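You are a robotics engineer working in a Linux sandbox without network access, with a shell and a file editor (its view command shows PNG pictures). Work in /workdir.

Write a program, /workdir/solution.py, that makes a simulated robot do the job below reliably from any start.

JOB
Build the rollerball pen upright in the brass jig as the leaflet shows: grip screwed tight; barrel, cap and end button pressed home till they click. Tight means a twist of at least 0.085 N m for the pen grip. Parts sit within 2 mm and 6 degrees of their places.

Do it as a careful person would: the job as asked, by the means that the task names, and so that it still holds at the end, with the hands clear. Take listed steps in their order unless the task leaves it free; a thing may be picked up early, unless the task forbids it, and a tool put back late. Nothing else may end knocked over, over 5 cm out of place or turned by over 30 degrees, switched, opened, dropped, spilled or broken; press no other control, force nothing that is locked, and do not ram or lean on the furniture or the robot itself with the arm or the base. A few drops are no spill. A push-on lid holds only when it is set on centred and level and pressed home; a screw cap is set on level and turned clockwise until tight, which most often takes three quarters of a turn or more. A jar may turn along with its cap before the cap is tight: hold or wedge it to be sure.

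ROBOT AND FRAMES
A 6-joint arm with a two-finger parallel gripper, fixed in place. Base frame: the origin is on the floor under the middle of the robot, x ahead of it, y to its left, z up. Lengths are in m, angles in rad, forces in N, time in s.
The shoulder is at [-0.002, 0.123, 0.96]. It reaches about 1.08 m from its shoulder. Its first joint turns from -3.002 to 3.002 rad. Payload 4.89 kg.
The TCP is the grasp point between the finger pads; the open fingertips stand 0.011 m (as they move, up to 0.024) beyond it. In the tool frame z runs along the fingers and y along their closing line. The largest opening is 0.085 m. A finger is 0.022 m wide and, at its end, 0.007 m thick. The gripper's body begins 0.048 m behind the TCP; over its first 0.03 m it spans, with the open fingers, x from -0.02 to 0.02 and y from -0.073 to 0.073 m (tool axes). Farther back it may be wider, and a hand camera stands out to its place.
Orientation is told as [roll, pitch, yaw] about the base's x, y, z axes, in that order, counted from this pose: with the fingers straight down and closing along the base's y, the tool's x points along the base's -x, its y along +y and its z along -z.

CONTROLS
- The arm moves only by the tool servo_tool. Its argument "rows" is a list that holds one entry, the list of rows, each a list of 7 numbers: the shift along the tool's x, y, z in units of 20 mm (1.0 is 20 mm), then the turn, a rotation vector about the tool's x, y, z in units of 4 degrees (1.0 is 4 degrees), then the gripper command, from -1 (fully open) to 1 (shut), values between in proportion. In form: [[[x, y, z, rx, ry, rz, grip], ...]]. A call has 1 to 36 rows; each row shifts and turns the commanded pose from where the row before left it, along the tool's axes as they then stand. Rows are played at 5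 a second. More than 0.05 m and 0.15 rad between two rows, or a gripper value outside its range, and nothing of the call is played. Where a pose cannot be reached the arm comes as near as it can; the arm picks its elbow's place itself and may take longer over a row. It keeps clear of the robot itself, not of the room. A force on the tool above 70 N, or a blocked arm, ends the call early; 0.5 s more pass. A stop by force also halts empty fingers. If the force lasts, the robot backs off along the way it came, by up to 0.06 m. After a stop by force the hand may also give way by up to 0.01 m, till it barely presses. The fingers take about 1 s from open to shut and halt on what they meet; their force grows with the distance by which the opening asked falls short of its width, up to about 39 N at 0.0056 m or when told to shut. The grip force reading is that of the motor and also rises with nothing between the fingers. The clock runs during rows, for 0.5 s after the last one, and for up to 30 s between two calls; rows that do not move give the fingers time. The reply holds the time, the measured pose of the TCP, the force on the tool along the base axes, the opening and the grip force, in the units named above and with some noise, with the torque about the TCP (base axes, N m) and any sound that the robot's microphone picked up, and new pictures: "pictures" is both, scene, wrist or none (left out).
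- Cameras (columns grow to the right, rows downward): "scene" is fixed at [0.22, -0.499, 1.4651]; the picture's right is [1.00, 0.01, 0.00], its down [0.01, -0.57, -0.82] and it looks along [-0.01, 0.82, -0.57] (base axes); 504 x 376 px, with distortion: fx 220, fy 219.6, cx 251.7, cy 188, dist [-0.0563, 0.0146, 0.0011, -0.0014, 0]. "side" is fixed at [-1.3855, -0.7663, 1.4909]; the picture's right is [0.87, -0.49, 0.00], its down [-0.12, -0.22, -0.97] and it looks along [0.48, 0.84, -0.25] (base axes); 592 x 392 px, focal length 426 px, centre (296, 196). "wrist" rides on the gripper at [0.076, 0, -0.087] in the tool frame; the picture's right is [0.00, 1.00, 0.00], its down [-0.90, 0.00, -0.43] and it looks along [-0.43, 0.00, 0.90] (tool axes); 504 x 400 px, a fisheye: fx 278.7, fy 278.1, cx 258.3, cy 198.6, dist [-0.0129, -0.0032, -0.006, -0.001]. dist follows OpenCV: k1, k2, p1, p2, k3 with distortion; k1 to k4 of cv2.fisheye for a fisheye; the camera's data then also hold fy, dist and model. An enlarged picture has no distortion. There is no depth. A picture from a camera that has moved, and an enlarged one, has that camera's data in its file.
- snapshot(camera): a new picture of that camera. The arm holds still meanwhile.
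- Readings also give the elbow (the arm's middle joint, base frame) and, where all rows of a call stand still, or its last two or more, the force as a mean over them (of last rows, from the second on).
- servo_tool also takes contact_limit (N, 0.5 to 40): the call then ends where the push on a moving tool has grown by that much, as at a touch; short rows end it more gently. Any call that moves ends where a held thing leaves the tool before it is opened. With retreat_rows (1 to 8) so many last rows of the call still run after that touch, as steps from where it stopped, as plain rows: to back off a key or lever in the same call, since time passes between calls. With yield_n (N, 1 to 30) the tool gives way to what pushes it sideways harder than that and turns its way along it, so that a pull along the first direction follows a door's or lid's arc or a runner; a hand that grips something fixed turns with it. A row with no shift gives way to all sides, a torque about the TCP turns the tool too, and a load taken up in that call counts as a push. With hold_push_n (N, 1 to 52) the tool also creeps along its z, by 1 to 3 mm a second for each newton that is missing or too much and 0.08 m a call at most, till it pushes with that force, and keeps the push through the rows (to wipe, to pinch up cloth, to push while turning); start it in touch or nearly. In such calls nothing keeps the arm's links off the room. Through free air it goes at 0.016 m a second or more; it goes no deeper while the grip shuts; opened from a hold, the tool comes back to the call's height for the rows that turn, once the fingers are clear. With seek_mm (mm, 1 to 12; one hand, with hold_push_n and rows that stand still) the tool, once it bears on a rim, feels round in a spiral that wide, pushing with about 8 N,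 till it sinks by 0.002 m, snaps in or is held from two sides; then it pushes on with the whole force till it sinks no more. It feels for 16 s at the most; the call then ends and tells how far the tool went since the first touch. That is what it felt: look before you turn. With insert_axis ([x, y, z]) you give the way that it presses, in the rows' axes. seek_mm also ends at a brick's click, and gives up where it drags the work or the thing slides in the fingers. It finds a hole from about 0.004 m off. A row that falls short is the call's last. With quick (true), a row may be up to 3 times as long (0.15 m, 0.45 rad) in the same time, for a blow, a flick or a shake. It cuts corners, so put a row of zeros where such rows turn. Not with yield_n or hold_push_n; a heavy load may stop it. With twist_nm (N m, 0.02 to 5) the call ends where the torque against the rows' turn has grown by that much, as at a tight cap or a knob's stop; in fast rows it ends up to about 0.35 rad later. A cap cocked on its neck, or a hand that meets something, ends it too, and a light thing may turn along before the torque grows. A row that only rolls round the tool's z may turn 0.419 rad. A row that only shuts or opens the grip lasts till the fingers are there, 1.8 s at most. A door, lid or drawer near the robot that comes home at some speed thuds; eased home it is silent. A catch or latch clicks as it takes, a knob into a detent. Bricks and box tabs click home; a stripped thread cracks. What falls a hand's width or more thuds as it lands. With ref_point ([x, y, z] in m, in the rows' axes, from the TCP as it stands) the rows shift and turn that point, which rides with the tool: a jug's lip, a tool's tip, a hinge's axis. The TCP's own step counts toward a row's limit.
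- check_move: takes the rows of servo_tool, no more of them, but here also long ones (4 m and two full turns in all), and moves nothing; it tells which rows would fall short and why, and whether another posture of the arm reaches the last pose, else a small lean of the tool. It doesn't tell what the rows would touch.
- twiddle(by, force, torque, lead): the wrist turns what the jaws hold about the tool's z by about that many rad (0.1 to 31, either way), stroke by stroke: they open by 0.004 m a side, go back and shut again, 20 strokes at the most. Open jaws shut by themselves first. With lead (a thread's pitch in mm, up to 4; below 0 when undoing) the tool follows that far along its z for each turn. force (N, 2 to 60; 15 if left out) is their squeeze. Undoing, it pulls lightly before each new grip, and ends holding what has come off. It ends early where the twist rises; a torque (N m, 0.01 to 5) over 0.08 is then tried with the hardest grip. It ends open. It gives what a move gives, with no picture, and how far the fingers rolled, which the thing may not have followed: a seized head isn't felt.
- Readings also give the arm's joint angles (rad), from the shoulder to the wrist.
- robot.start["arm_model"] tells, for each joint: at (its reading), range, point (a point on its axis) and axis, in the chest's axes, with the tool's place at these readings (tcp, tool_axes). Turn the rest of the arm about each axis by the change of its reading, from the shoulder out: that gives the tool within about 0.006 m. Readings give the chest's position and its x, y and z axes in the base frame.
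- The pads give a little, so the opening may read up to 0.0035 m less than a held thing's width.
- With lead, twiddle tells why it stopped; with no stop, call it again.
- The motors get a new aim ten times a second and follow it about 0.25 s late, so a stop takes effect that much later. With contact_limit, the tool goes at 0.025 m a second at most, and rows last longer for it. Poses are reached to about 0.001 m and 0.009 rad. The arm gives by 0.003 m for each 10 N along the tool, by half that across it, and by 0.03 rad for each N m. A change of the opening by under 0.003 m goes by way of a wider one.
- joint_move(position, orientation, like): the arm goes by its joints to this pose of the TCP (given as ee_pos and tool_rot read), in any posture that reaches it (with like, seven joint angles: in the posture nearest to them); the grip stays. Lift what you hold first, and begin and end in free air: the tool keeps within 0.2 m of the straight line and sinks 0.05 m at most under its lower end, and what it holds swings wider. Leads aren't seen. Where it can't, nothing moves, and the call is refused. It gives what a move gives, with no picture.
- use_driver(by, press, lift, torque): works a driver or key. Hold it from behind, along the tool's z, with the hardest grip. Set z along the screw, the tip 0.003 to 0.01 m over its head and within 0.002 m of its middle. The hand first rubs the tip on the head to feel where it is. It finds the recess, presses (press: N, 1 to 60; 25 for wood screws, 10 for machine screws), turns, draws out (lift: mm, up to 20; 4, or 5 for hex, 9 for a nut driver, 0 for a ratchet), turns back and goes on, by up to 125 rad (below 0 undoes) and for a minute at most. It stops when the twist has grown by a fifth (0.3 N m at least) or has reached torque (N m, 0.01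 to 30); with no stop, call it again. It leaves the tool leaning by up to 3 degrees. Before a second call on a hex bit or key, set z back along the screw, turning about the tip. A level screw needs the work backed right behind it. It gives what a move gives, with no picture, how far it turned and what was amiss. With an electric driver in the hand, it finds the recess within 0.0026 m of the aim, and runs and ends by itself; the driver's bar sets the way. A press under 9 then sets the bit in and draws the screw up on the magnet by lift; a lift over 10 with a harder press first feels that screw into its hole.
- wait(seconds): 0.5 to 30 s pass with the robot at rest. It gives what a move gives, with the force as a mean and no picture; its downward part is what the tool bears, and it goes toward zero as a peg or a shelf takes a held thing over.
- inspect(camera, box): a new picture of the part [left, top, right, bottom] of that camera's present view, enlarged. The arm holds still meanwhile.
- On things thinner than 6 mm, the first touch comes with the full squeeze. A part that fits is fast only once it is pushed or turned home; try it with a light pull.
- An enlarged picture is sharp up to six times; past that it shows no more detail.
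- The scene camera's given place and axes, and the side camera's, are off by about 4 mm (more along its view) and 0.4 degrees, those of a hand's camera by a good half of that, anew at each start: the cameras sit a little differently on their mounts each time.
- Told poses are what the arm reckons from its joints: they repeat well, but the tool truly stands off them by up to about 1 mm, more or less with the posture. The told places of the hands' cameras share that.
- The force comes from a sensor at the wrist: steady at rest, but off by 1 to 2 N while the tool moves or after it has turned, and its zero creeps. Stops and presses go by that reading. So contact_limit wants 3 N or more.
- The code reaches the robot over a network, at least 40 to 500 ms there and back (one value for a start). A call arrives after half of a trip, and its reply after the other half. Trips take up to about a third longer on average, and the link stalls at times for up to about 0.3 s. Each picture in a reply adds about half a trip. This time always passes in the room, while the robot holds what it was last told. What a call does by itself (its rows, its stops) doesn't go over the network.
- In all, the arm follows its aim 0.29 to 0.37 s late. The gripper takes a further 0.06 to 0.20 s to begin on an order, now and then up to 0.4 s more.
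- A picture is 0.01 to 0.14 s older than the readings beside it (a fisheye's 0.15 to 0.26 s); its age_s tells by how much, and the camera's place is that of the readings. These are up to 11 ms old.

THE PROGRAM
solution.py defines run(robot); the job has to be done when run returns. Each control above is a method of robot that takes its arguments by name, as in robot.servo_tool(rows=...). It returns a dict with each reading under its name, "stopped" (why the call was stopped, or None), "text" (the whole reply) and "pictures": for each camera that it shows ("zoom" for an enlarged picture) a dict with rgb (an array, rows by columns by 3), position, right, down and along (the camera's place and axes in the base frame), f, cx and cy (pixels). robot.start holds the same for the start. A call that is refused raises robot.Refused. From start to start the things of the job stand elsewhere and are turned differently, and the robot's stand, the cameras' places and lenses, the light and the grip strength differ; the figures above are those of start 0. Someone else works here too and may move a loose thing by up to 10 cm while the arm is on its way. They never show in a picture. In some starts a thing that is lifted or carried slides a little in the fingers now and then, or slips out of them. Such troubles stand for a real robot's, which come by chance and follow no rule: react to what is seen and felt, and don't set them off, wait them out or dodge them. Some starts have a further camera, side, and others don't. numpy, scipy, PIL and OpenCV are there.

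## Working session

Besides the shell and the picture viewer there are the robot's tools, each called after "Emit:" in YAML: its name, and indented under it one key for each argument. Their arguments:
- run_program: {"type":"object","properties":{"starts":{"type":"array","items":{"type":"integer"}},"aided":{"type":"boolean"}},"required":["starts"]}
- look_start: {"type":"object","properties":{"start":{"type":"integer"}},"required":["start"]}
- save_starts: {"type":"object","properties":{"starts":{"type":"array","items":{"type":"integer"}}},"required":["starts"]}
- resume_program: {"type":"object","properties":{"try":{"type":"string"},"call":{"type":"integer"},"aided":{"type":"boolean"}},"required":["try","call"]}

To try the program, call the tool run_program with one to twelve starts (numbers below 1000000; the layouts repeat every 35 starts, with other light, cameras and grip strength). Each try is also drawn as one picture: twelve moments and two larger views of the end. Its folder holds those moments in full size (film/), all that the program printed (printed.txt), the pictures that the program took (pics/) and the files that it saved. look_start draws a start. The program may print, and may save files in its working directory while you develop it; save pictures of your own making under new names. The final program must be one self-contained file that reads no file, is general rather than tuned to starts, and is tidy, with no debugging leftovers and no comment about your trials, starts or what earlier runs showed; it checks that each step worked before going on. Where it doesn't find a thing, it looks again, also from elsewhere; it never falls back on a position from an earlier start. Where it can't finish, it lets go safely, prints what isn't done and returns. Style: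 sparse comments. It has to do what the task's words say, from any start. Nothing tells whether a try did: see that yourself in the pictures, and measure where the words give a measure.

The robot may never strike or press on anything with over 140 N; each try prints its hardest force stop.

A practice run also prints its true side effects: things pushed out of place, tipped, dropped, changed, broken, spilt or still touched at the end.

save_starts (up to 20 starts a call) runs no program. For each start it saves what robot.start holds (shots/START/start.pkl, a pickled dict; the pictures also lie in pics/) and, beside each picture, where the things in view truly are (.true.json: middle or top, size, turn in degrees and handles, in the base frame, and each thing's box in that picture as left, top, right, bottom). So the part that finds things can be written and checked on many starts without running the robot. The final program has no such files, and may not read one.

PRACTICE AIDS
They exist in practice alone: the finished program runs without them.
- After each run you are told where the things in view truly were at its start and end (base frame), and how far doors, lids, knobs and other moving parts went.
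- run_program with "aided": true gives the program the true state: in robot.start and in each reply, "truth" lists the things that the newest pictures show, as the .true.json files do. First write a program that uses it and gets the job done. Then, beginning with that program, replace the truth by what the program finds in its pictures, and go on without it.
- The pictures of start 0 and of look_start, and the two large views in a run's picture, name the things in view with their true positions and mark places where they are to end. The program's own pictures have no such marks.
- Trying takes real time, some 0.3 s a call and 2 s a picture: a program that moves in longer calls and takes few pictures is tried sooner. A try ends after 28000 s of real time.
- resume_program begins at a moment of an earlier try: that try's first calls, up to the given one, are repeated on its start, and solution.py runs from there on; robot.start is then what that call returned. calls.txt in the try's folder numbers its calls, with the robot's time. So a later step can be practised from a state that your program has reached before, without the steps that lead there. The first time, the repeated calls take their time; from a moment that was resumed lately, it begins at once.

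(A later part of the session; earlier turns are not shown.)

View /workdir/tmp/m.png

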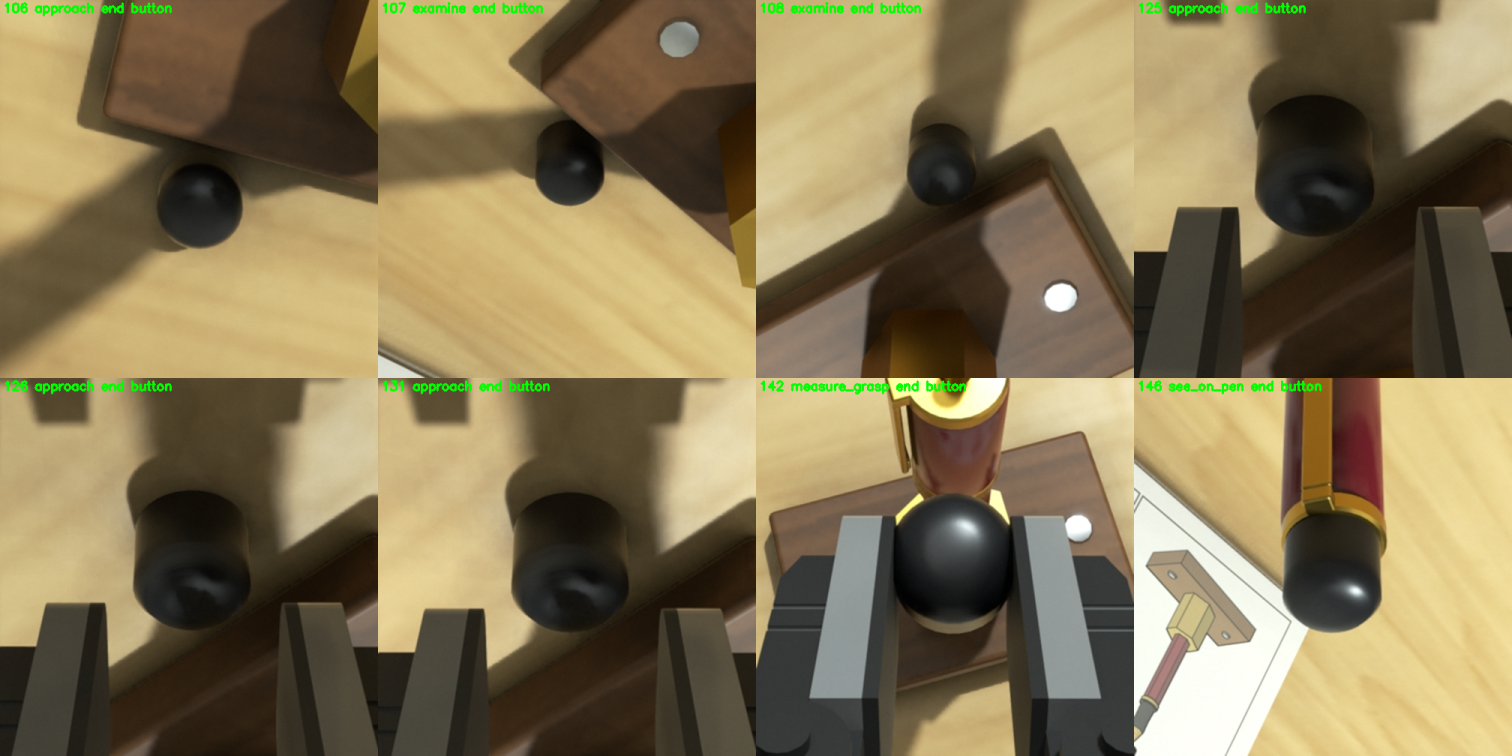

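```bash
cd /workdir; cat src/d_vision.py; sed -n 55,208p src/e_finding.py
```

```text
# ---------------------------------------------------------------- seeing

WOOD_RGB = np.array([205.0, 175.0, 115.0])
ROUNDS = (1.0, 0.7, 0.5, 0.35, 0.25, 0.15)
SCANT = 15                    # so few points of an outline tell little
FULL, LOG_STEP = 100, 1e-4    # evidence and log brightness are stored as whole numbers


def blur(image, sigma):
    return cv2.GaussianBlur(np.float32(image), (0, 0), sigma)


def presence(evidence, colours):
    """A picture (0 to 1) of where one of the colours is."""
    return evidence[colours].max(0).clip(min=0) / np.float32(FULL)


class Eye:
    """The wrist camera: its told mount, the error of that mount, and its colour cast."""

    def __init__(self, picture, hand):
        self.centre, self.focal = np.array([picture["cx"], picture["cy"]]), picture["f"]
        self.size = np.array(picture["rgb"].shape[1::-1])
        self.mount = hand.inverse() @ camera_pose(picture)
        self.error = np.zeros(6)
        self.gain = np.ones(3)

    def box(self, hand, point, radius):
        """The part of the fisheye picture that shows a ball about the point."""
        q = (hand @ self.mount).local(point)
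        middle = self.centre + self.focal * np.arctan2(np.hypot(q[0], q[1]), q[2]) * unit(q[:2])
        half = np.clip(self.focal * radius / np.linalg.norm(q), self.size[0] / 12, self.size[1] / 2)
        middle = middle.clip(half, self.size - half)
        return [*(middle - half), *(middle + half)]

    def balance(self, views):
        """Takes the colour cast from the wood in views that show mostly the table."""
        pixels = np.concatenate([blur(view.rgb, 0.8)[::3, ::3].reshape(-1, 3) for view in views]) + 1
        gains = WOOD_RGB / WOOD_RGB[1] * pixels[:, 1:2] / pixels
        wood = np.all(np.abs(np.log(gains)) < [0.13, 1, 0.2], 1) & (pixels[:, 0] > 90) & (pixels[:, 0] < 248)
        if wood.mean() > 0.02:
            self.gain = np.median(gains[wood & (pixels[:, 0] >= np.percentile(pixels[wood, 0], 40))], 0)
        for view in views:
            view.classify()


def camera_pose(picture):
    u, _, v = np.linalg.svd(np.c_[picture["right"], picture["down"], picture["along"]])
    return Pose(picture["position"], u @ v)


class View:
    """An enlarged picture, with the evidence that each pixel gives for or against each colour."""

    def __init__(self, picture, hand, opening, eye):
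        self.hand, self.opening, self.eye = hand, opening, eye
        self.mount = hand.inverse() @ camera_pose(picture)
        self.focal, self.centre = picture["f"], np.array([picture["cx"], picture["cy"]])
        self.rgb = picture["rgb"]
        self.size = np.array(self.rgb.shape[1::-1])
        self.classify()

    def classify(self):
        raw = blur(self.rgb, 0.8)
        balanced = raw * np.float32(self.eye.gain)
        restored, burnt = balanced.copy(), (raw > 250) & (raw[..., 2:] < 0.85 * raw[..., 1:2])
        for k in (1, 0):    # a warm colour that is burnt out is taken to be at least as warm as wood
            like_wood = restored[..., k + 1] * WOOD_RGB[k] / WOOD_RGB[k + 1]
            restored[..., k] = np.maximum(restored[..., k], like_wood * burnt[..., k])
        exposure = 210 / max(np.percentile(restored[::4, ::4, 0], 85), 60.0)
        self.logs = np.uint16(np.log(balanced * exposure + 10).clip(max=6.5) / LOG_STEP)
        r, g, b = cv2.split(np.float32(np.log(restored * exposure + 10)))
        light, red, yellow = r - np.log(220), r - g, g - b
        margins = np.empty((8, *r.shape), np.float32)
        margins[BRASS] = (yellow - 0.8 * red - 0.40) / 0.08
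        margins[RED] = np.minimum(np.interp(red - yellow, (-0.17, -0.08, 0.1, 0.22), (-1, 0.3, 0.4, 1)), (red - 0.23) / 0.06)
        margins[WALNUT] = np.minimum((red - 0.55 * yellow - 0.06) / 0.04, (0.16 - red + yellow) / 0.08)
        grey = np.minimum((-0.1 - light).clip(min=0) / 0.3, (0.26 - red - yellow) / 0.1)
        margins[BLACK] = np.maximum(np.min([(-1.0 - light) / 0.25, (0.29 - red) / 0.06, (0.56 - yellow) / 0.08], 0), grey)
        margins[WHITE] = np.minimum((light + 0.7) / 0.1, (0.34 - red - yellow) / 0.1)
        margins[BLUE] = np.minimum((-0.04 - red - yellow) / 0.15, np.minimum(b - 4.2, -0.3 - light) / 0.2)
        margins[WOOD] = -np.max(margins[[BRASS, RED, WALNUT, BLACK, WHITE]], 0)
        shade = cv2.morphologyEx(light, cv2.MORPH_BLACKHAT, np.ones((81, 81), np.uint8))
        margins[STEEL] = np.minimum((shade - 0.12) / 0.1, np.minimum(-margins[BRASS], (0.16 - red + yellow) / 0.08))
        glare = (raw[..., :2].min(2) > 248) | ((light > -0.15) & (red + yellow < 0.2))
        mirroring = glare | (light < -1.6)
        margins[BRASS][mirroring] = margins[BRASS][mirroring].clip(min=0)
        self.evidence = np.int8(margins.clip(-1, 1) * FULL)

    @property
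    def camera(self):
        return self.hand @ Pose(self.mount.p + self.eye.error[:3], turn(self.eye.error[3:]) @ self.mount.R)

    def project(self, points):
        q = self.camera.local(points)
        return q[..., :2] / q[..., 2:].clip(min=0.01) * self.focal + self.centre

    def ray(self, pixel):
        return unit(self.camera.R @ np.r_[(pixel - self.centre) / self.focal, 1])

    def holds(self, pixels, border=0):
        return np.all((pixels >= border) & (pixels <= self.size - 1 - border), -1)

    def scale(self, point):
        """Pixels to a metre at the point."""
        return self.focal / max(0.05, self.camera.local(point)[2])

    def sample(self, maps, colours, pixels):
        u, v = np.moveaxis(pixels.round().clip(0, self.size - 1).astype(int), -1, 0)
        return maps[colours, v, u] / FULL * self.holds(pixels)

    def hidden(self, points, others):
        mask = np.zeros(len(points), bool)
        for shape, pose in [(hand_shape(self.opening), self.hand), *others]:
            mask |= shape.hides(pose.local(self.camera.p), pose.local(points))
        return mask

    def silhouette(self, solids, margin):
        """The pixels that convex solids cover, widened by so many pixels."""
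        mask = np.zeros(self.size[::-1], np.uint8)
        for corners in solids:
            if self.camera.local(corners)[:, 2].min() > 0.02:
                hull = cv2.convexHull(self.project(corners).round().astype(np.int32))
                cv2.fillConvexPoly(mask, hull, 1)
                cv2.polylines(mask, [hull], True, 1, 2 * int(margin) + 1)
        return mask > 0

    def unexplained(self, others):
        """The evidence, without what the fingers and the other known things account for."""
        maps = self.evidence.copy()
        pieces = [(pose(corners), colour) for shape, pose in [(hand_shape(self.opening), self.hand), *others]
                  for corners, _, colour in shape.pieces]
        for colour, layers in ((WHITE, range(8)), (BRASS, [BRASS]), (RED, [RED]), (BLACK, [BLACK, BLUE]), (WALNUT, [RED])):
            mask = self.silhouette([corners for corners, own in pieces if own == colour], 2)
            for layer in layers:
                own = maps[layer][mask]
                maps[layer][mask] = ((own - 0.4 * FULL) / 0.6).clip(min=-FULL) if colour == WALNUT else own.clip(max=0)
        return maps

    def flat(self, image, points):
        """The image at a raster of points, and which of them it shows."""
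        pixels = self.project(points).astype(np.float32)
        return cv2.remap(image, pixels, None, cv2.INTER_LINEAR, borderMode=cv2.BORDER_REPLICATE), self.holds(pixels, 3)

    def edge_offsets(self, pixels, normals, colours, width):
        """For each outline point: how far along its normal the likeliest edge lies, and its weight."""
        steps = np.arange(-int(2.5 * width) - 4, int(2.5 * width) + 5)
        lines = (pixels[:, None] + steps[:, None] * normals[:, None]).astype(np.float32)
        along = (normals[:, None, ::-1] * [1.5, -1.5]).astype(np.float32)
        profile = np.mean([cv2.remap(self.logs, lines + k * along, None, cv2.INTER_LINEAR, borderMode=cv2.BORDER_REPLICATE)
                           for k in (-1, 0, 1)], 0) * LOG_STEP
        change = profile[:, 2:] - profile[:, :-2]
        grey = change.mean(2)
        strength = (grey ** 2 + 6 * np.sum((change - grey[..., None]) ** 2, 2))[:, 1:-1]
        slope = np.linalg.norm(np.exp(profile[:, 2:]) - np.exp(profile[:, :-2]), axis=2)
        a, b, c = slope[:, :-2], slope[:, 1:-1], slope[:, 2:]
        offsets = steps[2:-2] + (0.5 * (a - c) / np.minimum(a - 2 * b + c, -1e-6)).clip(-0.5, 0.5)
        inside = self.sample(self.evidence, colours[:, None], lines[:, :-4])
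        faint = np.where(np.isin(colours, (WOOD, STEEL)), 0.05, 0.12)[:, None]
        weights = (b > a) * (b >= c) * strength / (strength + faint ** 2) * (0.6 + 0.4 * inside)
        weights = weights * np.exp(-0.5 * (offsets / width) ** 2) * ((colours != WOOD)[:, None] | (grey[:, 1:-1] < 0))
        best = np.arange(len(pixels)), weights.argmax(1)
        return offsets[best], weights[best]


def agreement(shape, places, turns, views, maps, shown=itertools.repeat(1)):
    """For many poses: the area on which the views show the shape's colours, less the area on which they don't."""
    points = shape.skin[:, :3] @ turns.transpose(0, 2, 1) + places[:, None]
    score, area = np.zeros(len(places)), np.zeros(len(places))
    for view, evidence, mask in zip(views, maps, shown):
        if view.holds(view.project(places), -np.abs(shape.skin[:, :3]).max() * view.scale(places[0])).any():
            sight = np.einsum("hi,hij->hj", unit(view.camera.p - places), turns)
            pixels = view.project(points)
            facing = (sight @ shape.skin[:, 3:6].T).clip(min=0) * (shape.skin[:, 6] * mask) * view.holds(pixels)
            score += np.sum(facing * view.sample(evidence, shape.skin[:, 7].astype(int), pixels), 1)
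            area += facing.sum(1)
    return score, area


def in_sight(shape, pose, views, others):
    """For each view: which points of the skin are not covered."""
    points = pose(shape.skin[:, :3] + 0.6 * MM * shape.skin[:, 3:6])
    return [~view.hidden(points, [(shape, pose), *others]) for view in views]


def colour_share(shape, pose, views, maps, others=()):
    score, area = agreement(shape, pose.p[None], pose.R[None], views, maps, in_sight(shape, pose, views, others))
    return max(0, score[0] / (area[0] + 1e-9))


def spill(shape, pose, views, maps, colours):
    """How much of these colours lies just outside the shape's outline."""
    solids, bands = [pose(piece[0]) for piece in shape.pieces], [np.zeros(1)]
    for view, evidence in zip(views, maps):
        inner, outer = (view.silhouette(solids, 1 + margin * view.scale(pose.p)) for margin in (0.6 * MM, 3 * MM))
        bands.append(presence(evidence[:, outer & ~inner], colours))
    return np.mean(np.concatenate(bands) > 0.6)


def climb(shape, pose, views, maps, spread, others=(), axes=np.eye(3), count=120):
    """Improves the colour agreement by random steps within the spread (3 shifts, 3 turns, along the axes)."""
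    chance = np.random.default_rng(0)
    middle = shape.skin[:, :3].mean(0)
    for index, size in enumerate(ROUNDS):
        if index % 3 == 0:
            shown = in_sight(shape, pose, views, others)
        steps = chance.normal(size=(count, 6)) * spread * size * (chance.random((count, 6)) < 0.6)
        steps[0] = 0
        turns = Rotation.from_rotvec(steps[:, 3:] @ axes.T).as_matrix() @ pose.R
        places = pose(middle) + steps[:, :3] @ axes.T - turns @ middle
        score = agreement(shape, places, turns, views, maps, shown)[0]
        pose = Pose(places[score.argmax()], turns[score.argmax()])
    return pose, score.max()


def refine(shape, pose, views, spread, others=(), reach=1.5 * MM, axes=np.eye(3), prior=None, pivot=(0, 0, 0),
           calibrate=False):
    """Fits the shape's outline to the edges in the views; gives the pose and the share of the outline found.

    The unknowns are the pose (within its spread), the error of the camera's mount and a widening of the outline.
    """
    prior, eye = prior or pose, views[0].eye
    spread = np.r_[spread, np.repeat([2 * MM, 0.004], 3) * calibrate, 0.15 * MM] + 1e-7
    support = 0.0
    for index, size in enumerate((1, 1, 0.7, 0.5, 0.35, 0.25, 0.15, 0, 0)):
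        if index % 3 == 0:
            outlines = []
            for view in views:
                outline = shape.outline(pose.local(view.camera.p))
                seen = view.holds(view.project(pose(outline[0])), 3)
                seen[seen] = ~view.hidden(pose(outline[0][seen]), others)
                if seen.sum() > 5:
                    outlines.append((view, *(a[seen] for a in outline)))
            if not outlines:
                return pose, 0.0
        off = np.r_[(pose(pivot) - prior(pivot)) @ axes, turn_vector(pose.R @ prior.R.T) @ axes, eye.error * calibrate, 0]
        matrix, vector, found = np.diag(spread ** -2), -off / spread ** 2, []
        for view, points, across, colours in outlines:
            points, camera = pose(points), view.camera
            pixels = view.project(points)
            normals = unit(view.project(points + 1e-4 * across @ pose.R.T) - pixels)
            scale = view.scale(points.mean(0))
            width = max(1.3, scale * max(0.25 * MM, reach * size))
            offsets, weights = view.edge_offsets(pixels, normals, colours, width)
            q = camera.local(points)
            pull = np.c_[normals, -np.sum(normals * q[:, :2], 1) / q[:, 2]] * view.focal / q[:, 2:] @ camera.R.T
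            rows = np.c_[pull @ axes, np.cross(points - pose(pivot), pull) @ axes,
                         -pull @ view.hand.R, -np.cross(points - camera.p, pull) @ view.hand.R, np.full(len(q), scale)]
            trust = weights * min(1, 60 / len(points)) / width ** 2
            matrix, vector = matrix + rows.T @ (rows * trust[:, None]), vector + rows.T @ (trust * offsets)
            found.append(weights)
        step = np.linalg.solve(matrix, vector)
        R = turn(axes @ step[3:6]) @ pose.R
        pose = Pose(pose(pivot) + axes @ step[:3] - R @ pivot, R)
        eye.error = eye.error + step[6:12] * calibrate
        support = np.concatenate(found).sum() / (sum(map(len, found)) + SCANT)
    return pose, support


def jig_hints(view):
    """Rays towards brass on dark walnut, each with its strength."""
    r, g, b = cv2.split(view.logs * LOG_STEP)
    scale = view.focal / 0.75
    brass = spots_in(g - b - 0.8 * (r - g), 8 * MM * scale)
    walnut, dark = spots_in(r - g - 0.3 * (g - b), 20 * MM * scale), spots_in(-g, 20 * MM * scale)
    hint = np.cbrt(brass.clip(min=0) * walnut.clip(min=0) * dark.clip(min=0))
    return [(hint[cell], view.ray(np.array(cell[::-1]))) for cell in peaks(hint, 31, 4, 0.02)]


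def guess_jig(view, ray):
    """A rough pose for a jig near a ray of the view."""
    origin, scale = view.camera.p, view.focal / 0.75
    brass = blur(presence(view.evidence, [BRASS]), 8 * MM * scale)
    away = np.linalg.norm(np.dstack(np.indices(brass.shape)[::-1]) - view.project(origin + ray), axis=2)
    ray = view.ray(np.array(np.unravel_index(np.argmax(brass * (away < 0.03 * scale)), brass.shape)[::-1]))
    for _ in range(2):
        places = origin + ray * np.arange(0.4, 1.2, 0.02)[:, None] - 30 * MM * UP
        pose = best_placing(ROUGH_JIG, places, np.arange(18) * np.pi / 18, [view])
        pose, _ = climb(ROUGH_JIG, pose, [view], [view.evidence], np.array([4 * MM, 4 * MM, 0, 0, 0, 0.1]))
        ray = unit(pose.p + 30 * MM * UP - origin)
    return pose


def fit_jig(views, guess):
    """Fits the jig from several distances along the first view's line of sight; gives pose and quality."""
    sight, fits = guess.p + 25 * MM * UP - views[0].camera.p, []
    for nearer in np.arange(-0.08, 0.25, 0.04):
        pose = guess.shifted(-nearer * sight)
        for reach in (6 * MM, 3 * MM):
            pose, support = refine(JIG, pose, views, [0.05] * 3 + [0, 0, 0.2], reach=reach)
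        fits.append((pose, support * colour_share(JIG, pose, views, [view.evidence for view in views])))
    return max(fits, key=lambda fit: fit[1])


def fit_leaflet(views, jig):
    """The leaflet's stand faces the jig from a little way off."""
    angles, ranges = np.meshgrid(np.radians(np.arange(0, 360, 5)), np.arange(0.14, 0.4, 0.02))
    angles, ranges = angles.reshape(-1, 1), ranges.reshape(-1, 1)
    places = jig.p + ranges * np.c_[np.cos(angles), np.sin(angles), 0 * angles]
    pose = best_placing(ROUGH_LEAFLET, places, angles - np.pi / 2 + np.radians(np.arange(-24, 25, 8)), views)
    maps = [view.evidence for view in views]
    pose, _ = climb(ROUGH_LEAFLET, pose, views, maps, np.array([0.02, 0.02, 0, 0, 0, 0.08]))
    for reach in (0.03, 0.01):
        pose, support = refine(LEAFLET, pose, views, [0.03, 0.03, 3 * MM, 0, 0, 0.1], reach=reach)
    return pose, support * colour_share(ROUGH_LEAFLET, pose, views, maps)


def colour_map(views, maps, colours, points):
    """How much the views agree that a raster of points has one of the colours."""
    total, count = 0.0, 1.0
    for view, evidence in zip(views, maps):
        share, seen = view.flat(blur(presence(evidence, colours), 1.2), points)
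        total, count = total + share * seen, count + seen
    return np.float32(total / count)


def fit_slab(shape, views, jig, others, stock=()):
    """Finds a slab of pale wood on the pale table: its top is brighter than its sides and its shadow."""
    grid = Grid(jig.p, 0.45, 2 * MM)
    maps = [view.evidence for view in views]
    marks = [(part.slots[-1, 0], colour_map(views, maps, part.colours, grid.points(jig.p[2] + (part.slots[0] + part.mark)[2])))
             for part in stock]
    half_length, half_width, top = shape.pieces[0][0].max(0)
    points = grid.points(jig.p[2] + top)
    total, count = np.zeros((*points.shape[:2], 3), np.float32), np.full(points.shape[:2], 0.01, np.float32)
    for view in views:
        wood, seen = view.flat(presence(view.evidence, [WOOD]), points)
        flat = view.flat(blur(view.logs.mean(2) * LOG_STEP, 1.2), points)[0]
        dx, dy = (cv2.Sobel(flat, -1, *order) / 4 for order in ((1, 0), (0, 1)))
        norm = np.sqrt(dx * dx + dy * dy + 0.12 ** 2)
        total += np.dstack([dx / norm, dy / norm, wood]) * seen[..., None]
        count += seen
    dx, dy, wood = cv2.split(total / count[..., None])
    wood[(grid.relief(others, 0) > 0) | (count < 1)] = -1
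    reach = int(np.hypot(half_length, half_width) / grid.cell) + 2
    v, u = (np.indices((2 * reach + 1,) * 2) - reach) * grid.cell
    yaws, scores = np.radians(np.arange(0, 180, 2.5)), []
    for c, s in np.float32(np.c_[np.cos(yaws), np.sin(yaws)]):
        x, y = c * u + s * v, c * v - s * u
        past_end, past_side = np.abs(x) - half_length, np.abs(y) - half_width
        ends, sides = (np.abs(past_end) < grid.cell) & (past_side < 0), (np.abs(past_side) < grid.cell) & (past_end < 0)
        along, across = c * dx + s * dy, c * dy - s * dx
        score = mean_over(wood, (past_end < 0) & (past_side < 0)).clip(min=0) ** 3
        for way in (-1, 1):
            score *= (mean_over(-way * along, ends & (way * x > 0)) + 0.05).clip(min=0) ** 0.5
            score *= (mean_over(-way * across, sides & (way * y > 0)) + 0.05).clip(min=0) ** 0.5
        for slot, mark in marks:
            score *= 0.1 + mean_over(mark, np.hypot(np.abs(x) - slot, y) < 8 * MM)
        scores.append(score.astype(np.float16))
    scores, fits = np.array(scores), []
    for cell in peaks(scores.max(0).astype(np.float32), 15, 3, 0):
        for flip in (0, np.pi):
            pose = upright(points[cell] - UP * top, yaws[scores[(..., *cell)].argmax()] + flip)
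            pose, support = refine(shape, pose, views, [5 * MM, 5 * MM, 0, 0, 0, 0.05], others, 2 * MM)
            fits.append((pose, support * float(scores[(..., *cell)].max()) ** 0.5))
    return max(fits, key=lambda fit: fit[1], default=(None, 0.0))


def part_hints(part, views, maps, grid, ground):
    """Places on the ground (a relief) where the views show a spot of the part's colours."""
    points = grid.points(ground + part.girth / 2)
    hint = spots_in(colour_map(views, maps, part.colours, points), max(part.girth, 10 * MM) / 4 / grid.cell)
    return [(hint[cell], points[cell]) for cell in peaks(hint, 11, 6, max(0.02, 0.25 * hint.max()))]


def distinct(scores, turns, count):
    """The indices of the best attitudes that are unlike each other."""
    left, chosen = np.argsort(-scores), []
    while len(left) and len(chosen) < count:
        chosen.append(left[0])
        left = left[np.sum(turns[left] * turns[left[0]], (1, 2)) < 2.5]
    return chosen


def likeness(part, pose, views, maps, unexplained, others):
    """How well the part's colours fill its outline, and no more than that."""
    within = colour_share(part.rough, pose, views, maps, others)
    return within * (1 - spill(part.shape, pose, views, unexplained, part.colours)) ** 2


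def unsupported(part, pose, others):
    """Whether the part's upper half is near nothing that it could lean on."""
    points = pose(part.rough.skin[:, :3])
    upper = points[points[:, 2] > points[:, 2].mean()]
    return all(shape.gap(place.local(upper)) > 4 * MM for shape, place in others)


def fit_part(part, views, maps, others, spot, floors, rests=None):
    """Tries the part's ways to rest, on floors of these heights, with its mark over the spot."""
    views, maps = zip(*[(view, m) for view, m in zip(views, maps) if view.holds(view.project(spot), -20)] or [(views[0], maps[0])])
    trials = []
    for turns, floor in itertools.product(rests or part.rests, floors):
        leaning = turns is LEANING or turns is PROPPED
        lowest = (turns[:, 2] @ part.shape.corners.T).min(1)
        places = np.c_[spot[:2] - (turns @ part.mark)[:, :2], floor - lowest]
        shifts = np.r_[[0 * X], 4 * MM * ring_of(6)]
        scores = np.array([agreement(part.rough, places + shift, turns, views, maps)[0] for shift in shifts])
        for best in distinct(scores.max(0), turns, 6 if leaning else 4):
            slide = 3 * MM + (part.length / 6 if abs(turns[best, 2, 2]) < 0.5 else 0)
            spread = np.array([slide, slide, 2 * MM * leaning, 0.2 * leaning, 0.2 * leaning, 0.15])
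            pose = Pose(places[best] + shifts[scores[:, best].argmax()], turns[best])
            pose, score = climb(part.rough, pose, views, maps, spread, others)
            if turns is not PROPPED or not unsupported(part, pose, others):
                trials.append((score * (0.9 if leaning else 1), pose, spread + [0, 0, 0.5 * MM, 0.02, 0.02, 0]))
    trials.sort(key=lambda trial: -trial[0])
    fits = [(None, 0.0)]
    for score, pose, spread in trials[:6]:
        if score > 0.7 * trials[0][0]:
            pose, support = refine(part.shape, pose, views, spread, others, pivot=part.middle)
            fits.append((pose, support * likeness(part, pose, views, maps, maps, others)))
    return max(fits, key=lambda fit: fit[1])
```

```bash
cd /workdir; grep -h "^      end button err" runs/*/say.txt | grep -o "tilt.*" | awk '{split($2,a,"/"); k=int((a[1]+45)/90)*90 "/" int((a[2]+45)/90)*90; c[k]++} END{for(k in c) print "survey",k,c[k]}'; grep -h "find_again end button err" runs/*/say.txt | grep -o "tilt.*" | awk '{split($2,a,"/"); k=int((a[1]+45)/90)*90 "/" int((a[2]+45)/90)*90; c[k]++} END{for(k in c) print "again",k,c[k]}'; for f in runs/0[23]*/say.txt; do sed -n '/== end button/,$p' $f | grep "fit approach" | grep -o "tilt.*" | awk -v f=$f '{split($2,a,"/"); if ((a[1]-a[2])^2>2000) print f,$0}'; done | uniq -c; grep -H "^      end button err" runs/*/say.txt | grep "/1[78]\|tilt 1[78]"
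```

```text
survey 180/180 2
survey 0/0 35
survey 90/90 1
again 180/0 1
again 180/180 1
again 0/0 11
again 90/90 9
      1 runs/030_start164/say.txt tilt 0/90
      1 runs/038_start211/say.txt tilt 180/0
      1 runs/038_start211/say.txt tilt 179/0
      1 runs/038_start211/say.txt tilt 180/0
      1 runs/038_start211/say.txt tilt 179/0
      1 runs/038_start211/say.txt tilt 180/0
      6 runs/038_start211/say.txt tilt 179/0
runs/028_start152/say.txt:      end button err [-1.  -0.2 -1.5] tilt 180/180 
runs/030_start152/say.txt:      end button err [-1.4 -0.3 -1.6] tilt 179/180 
```

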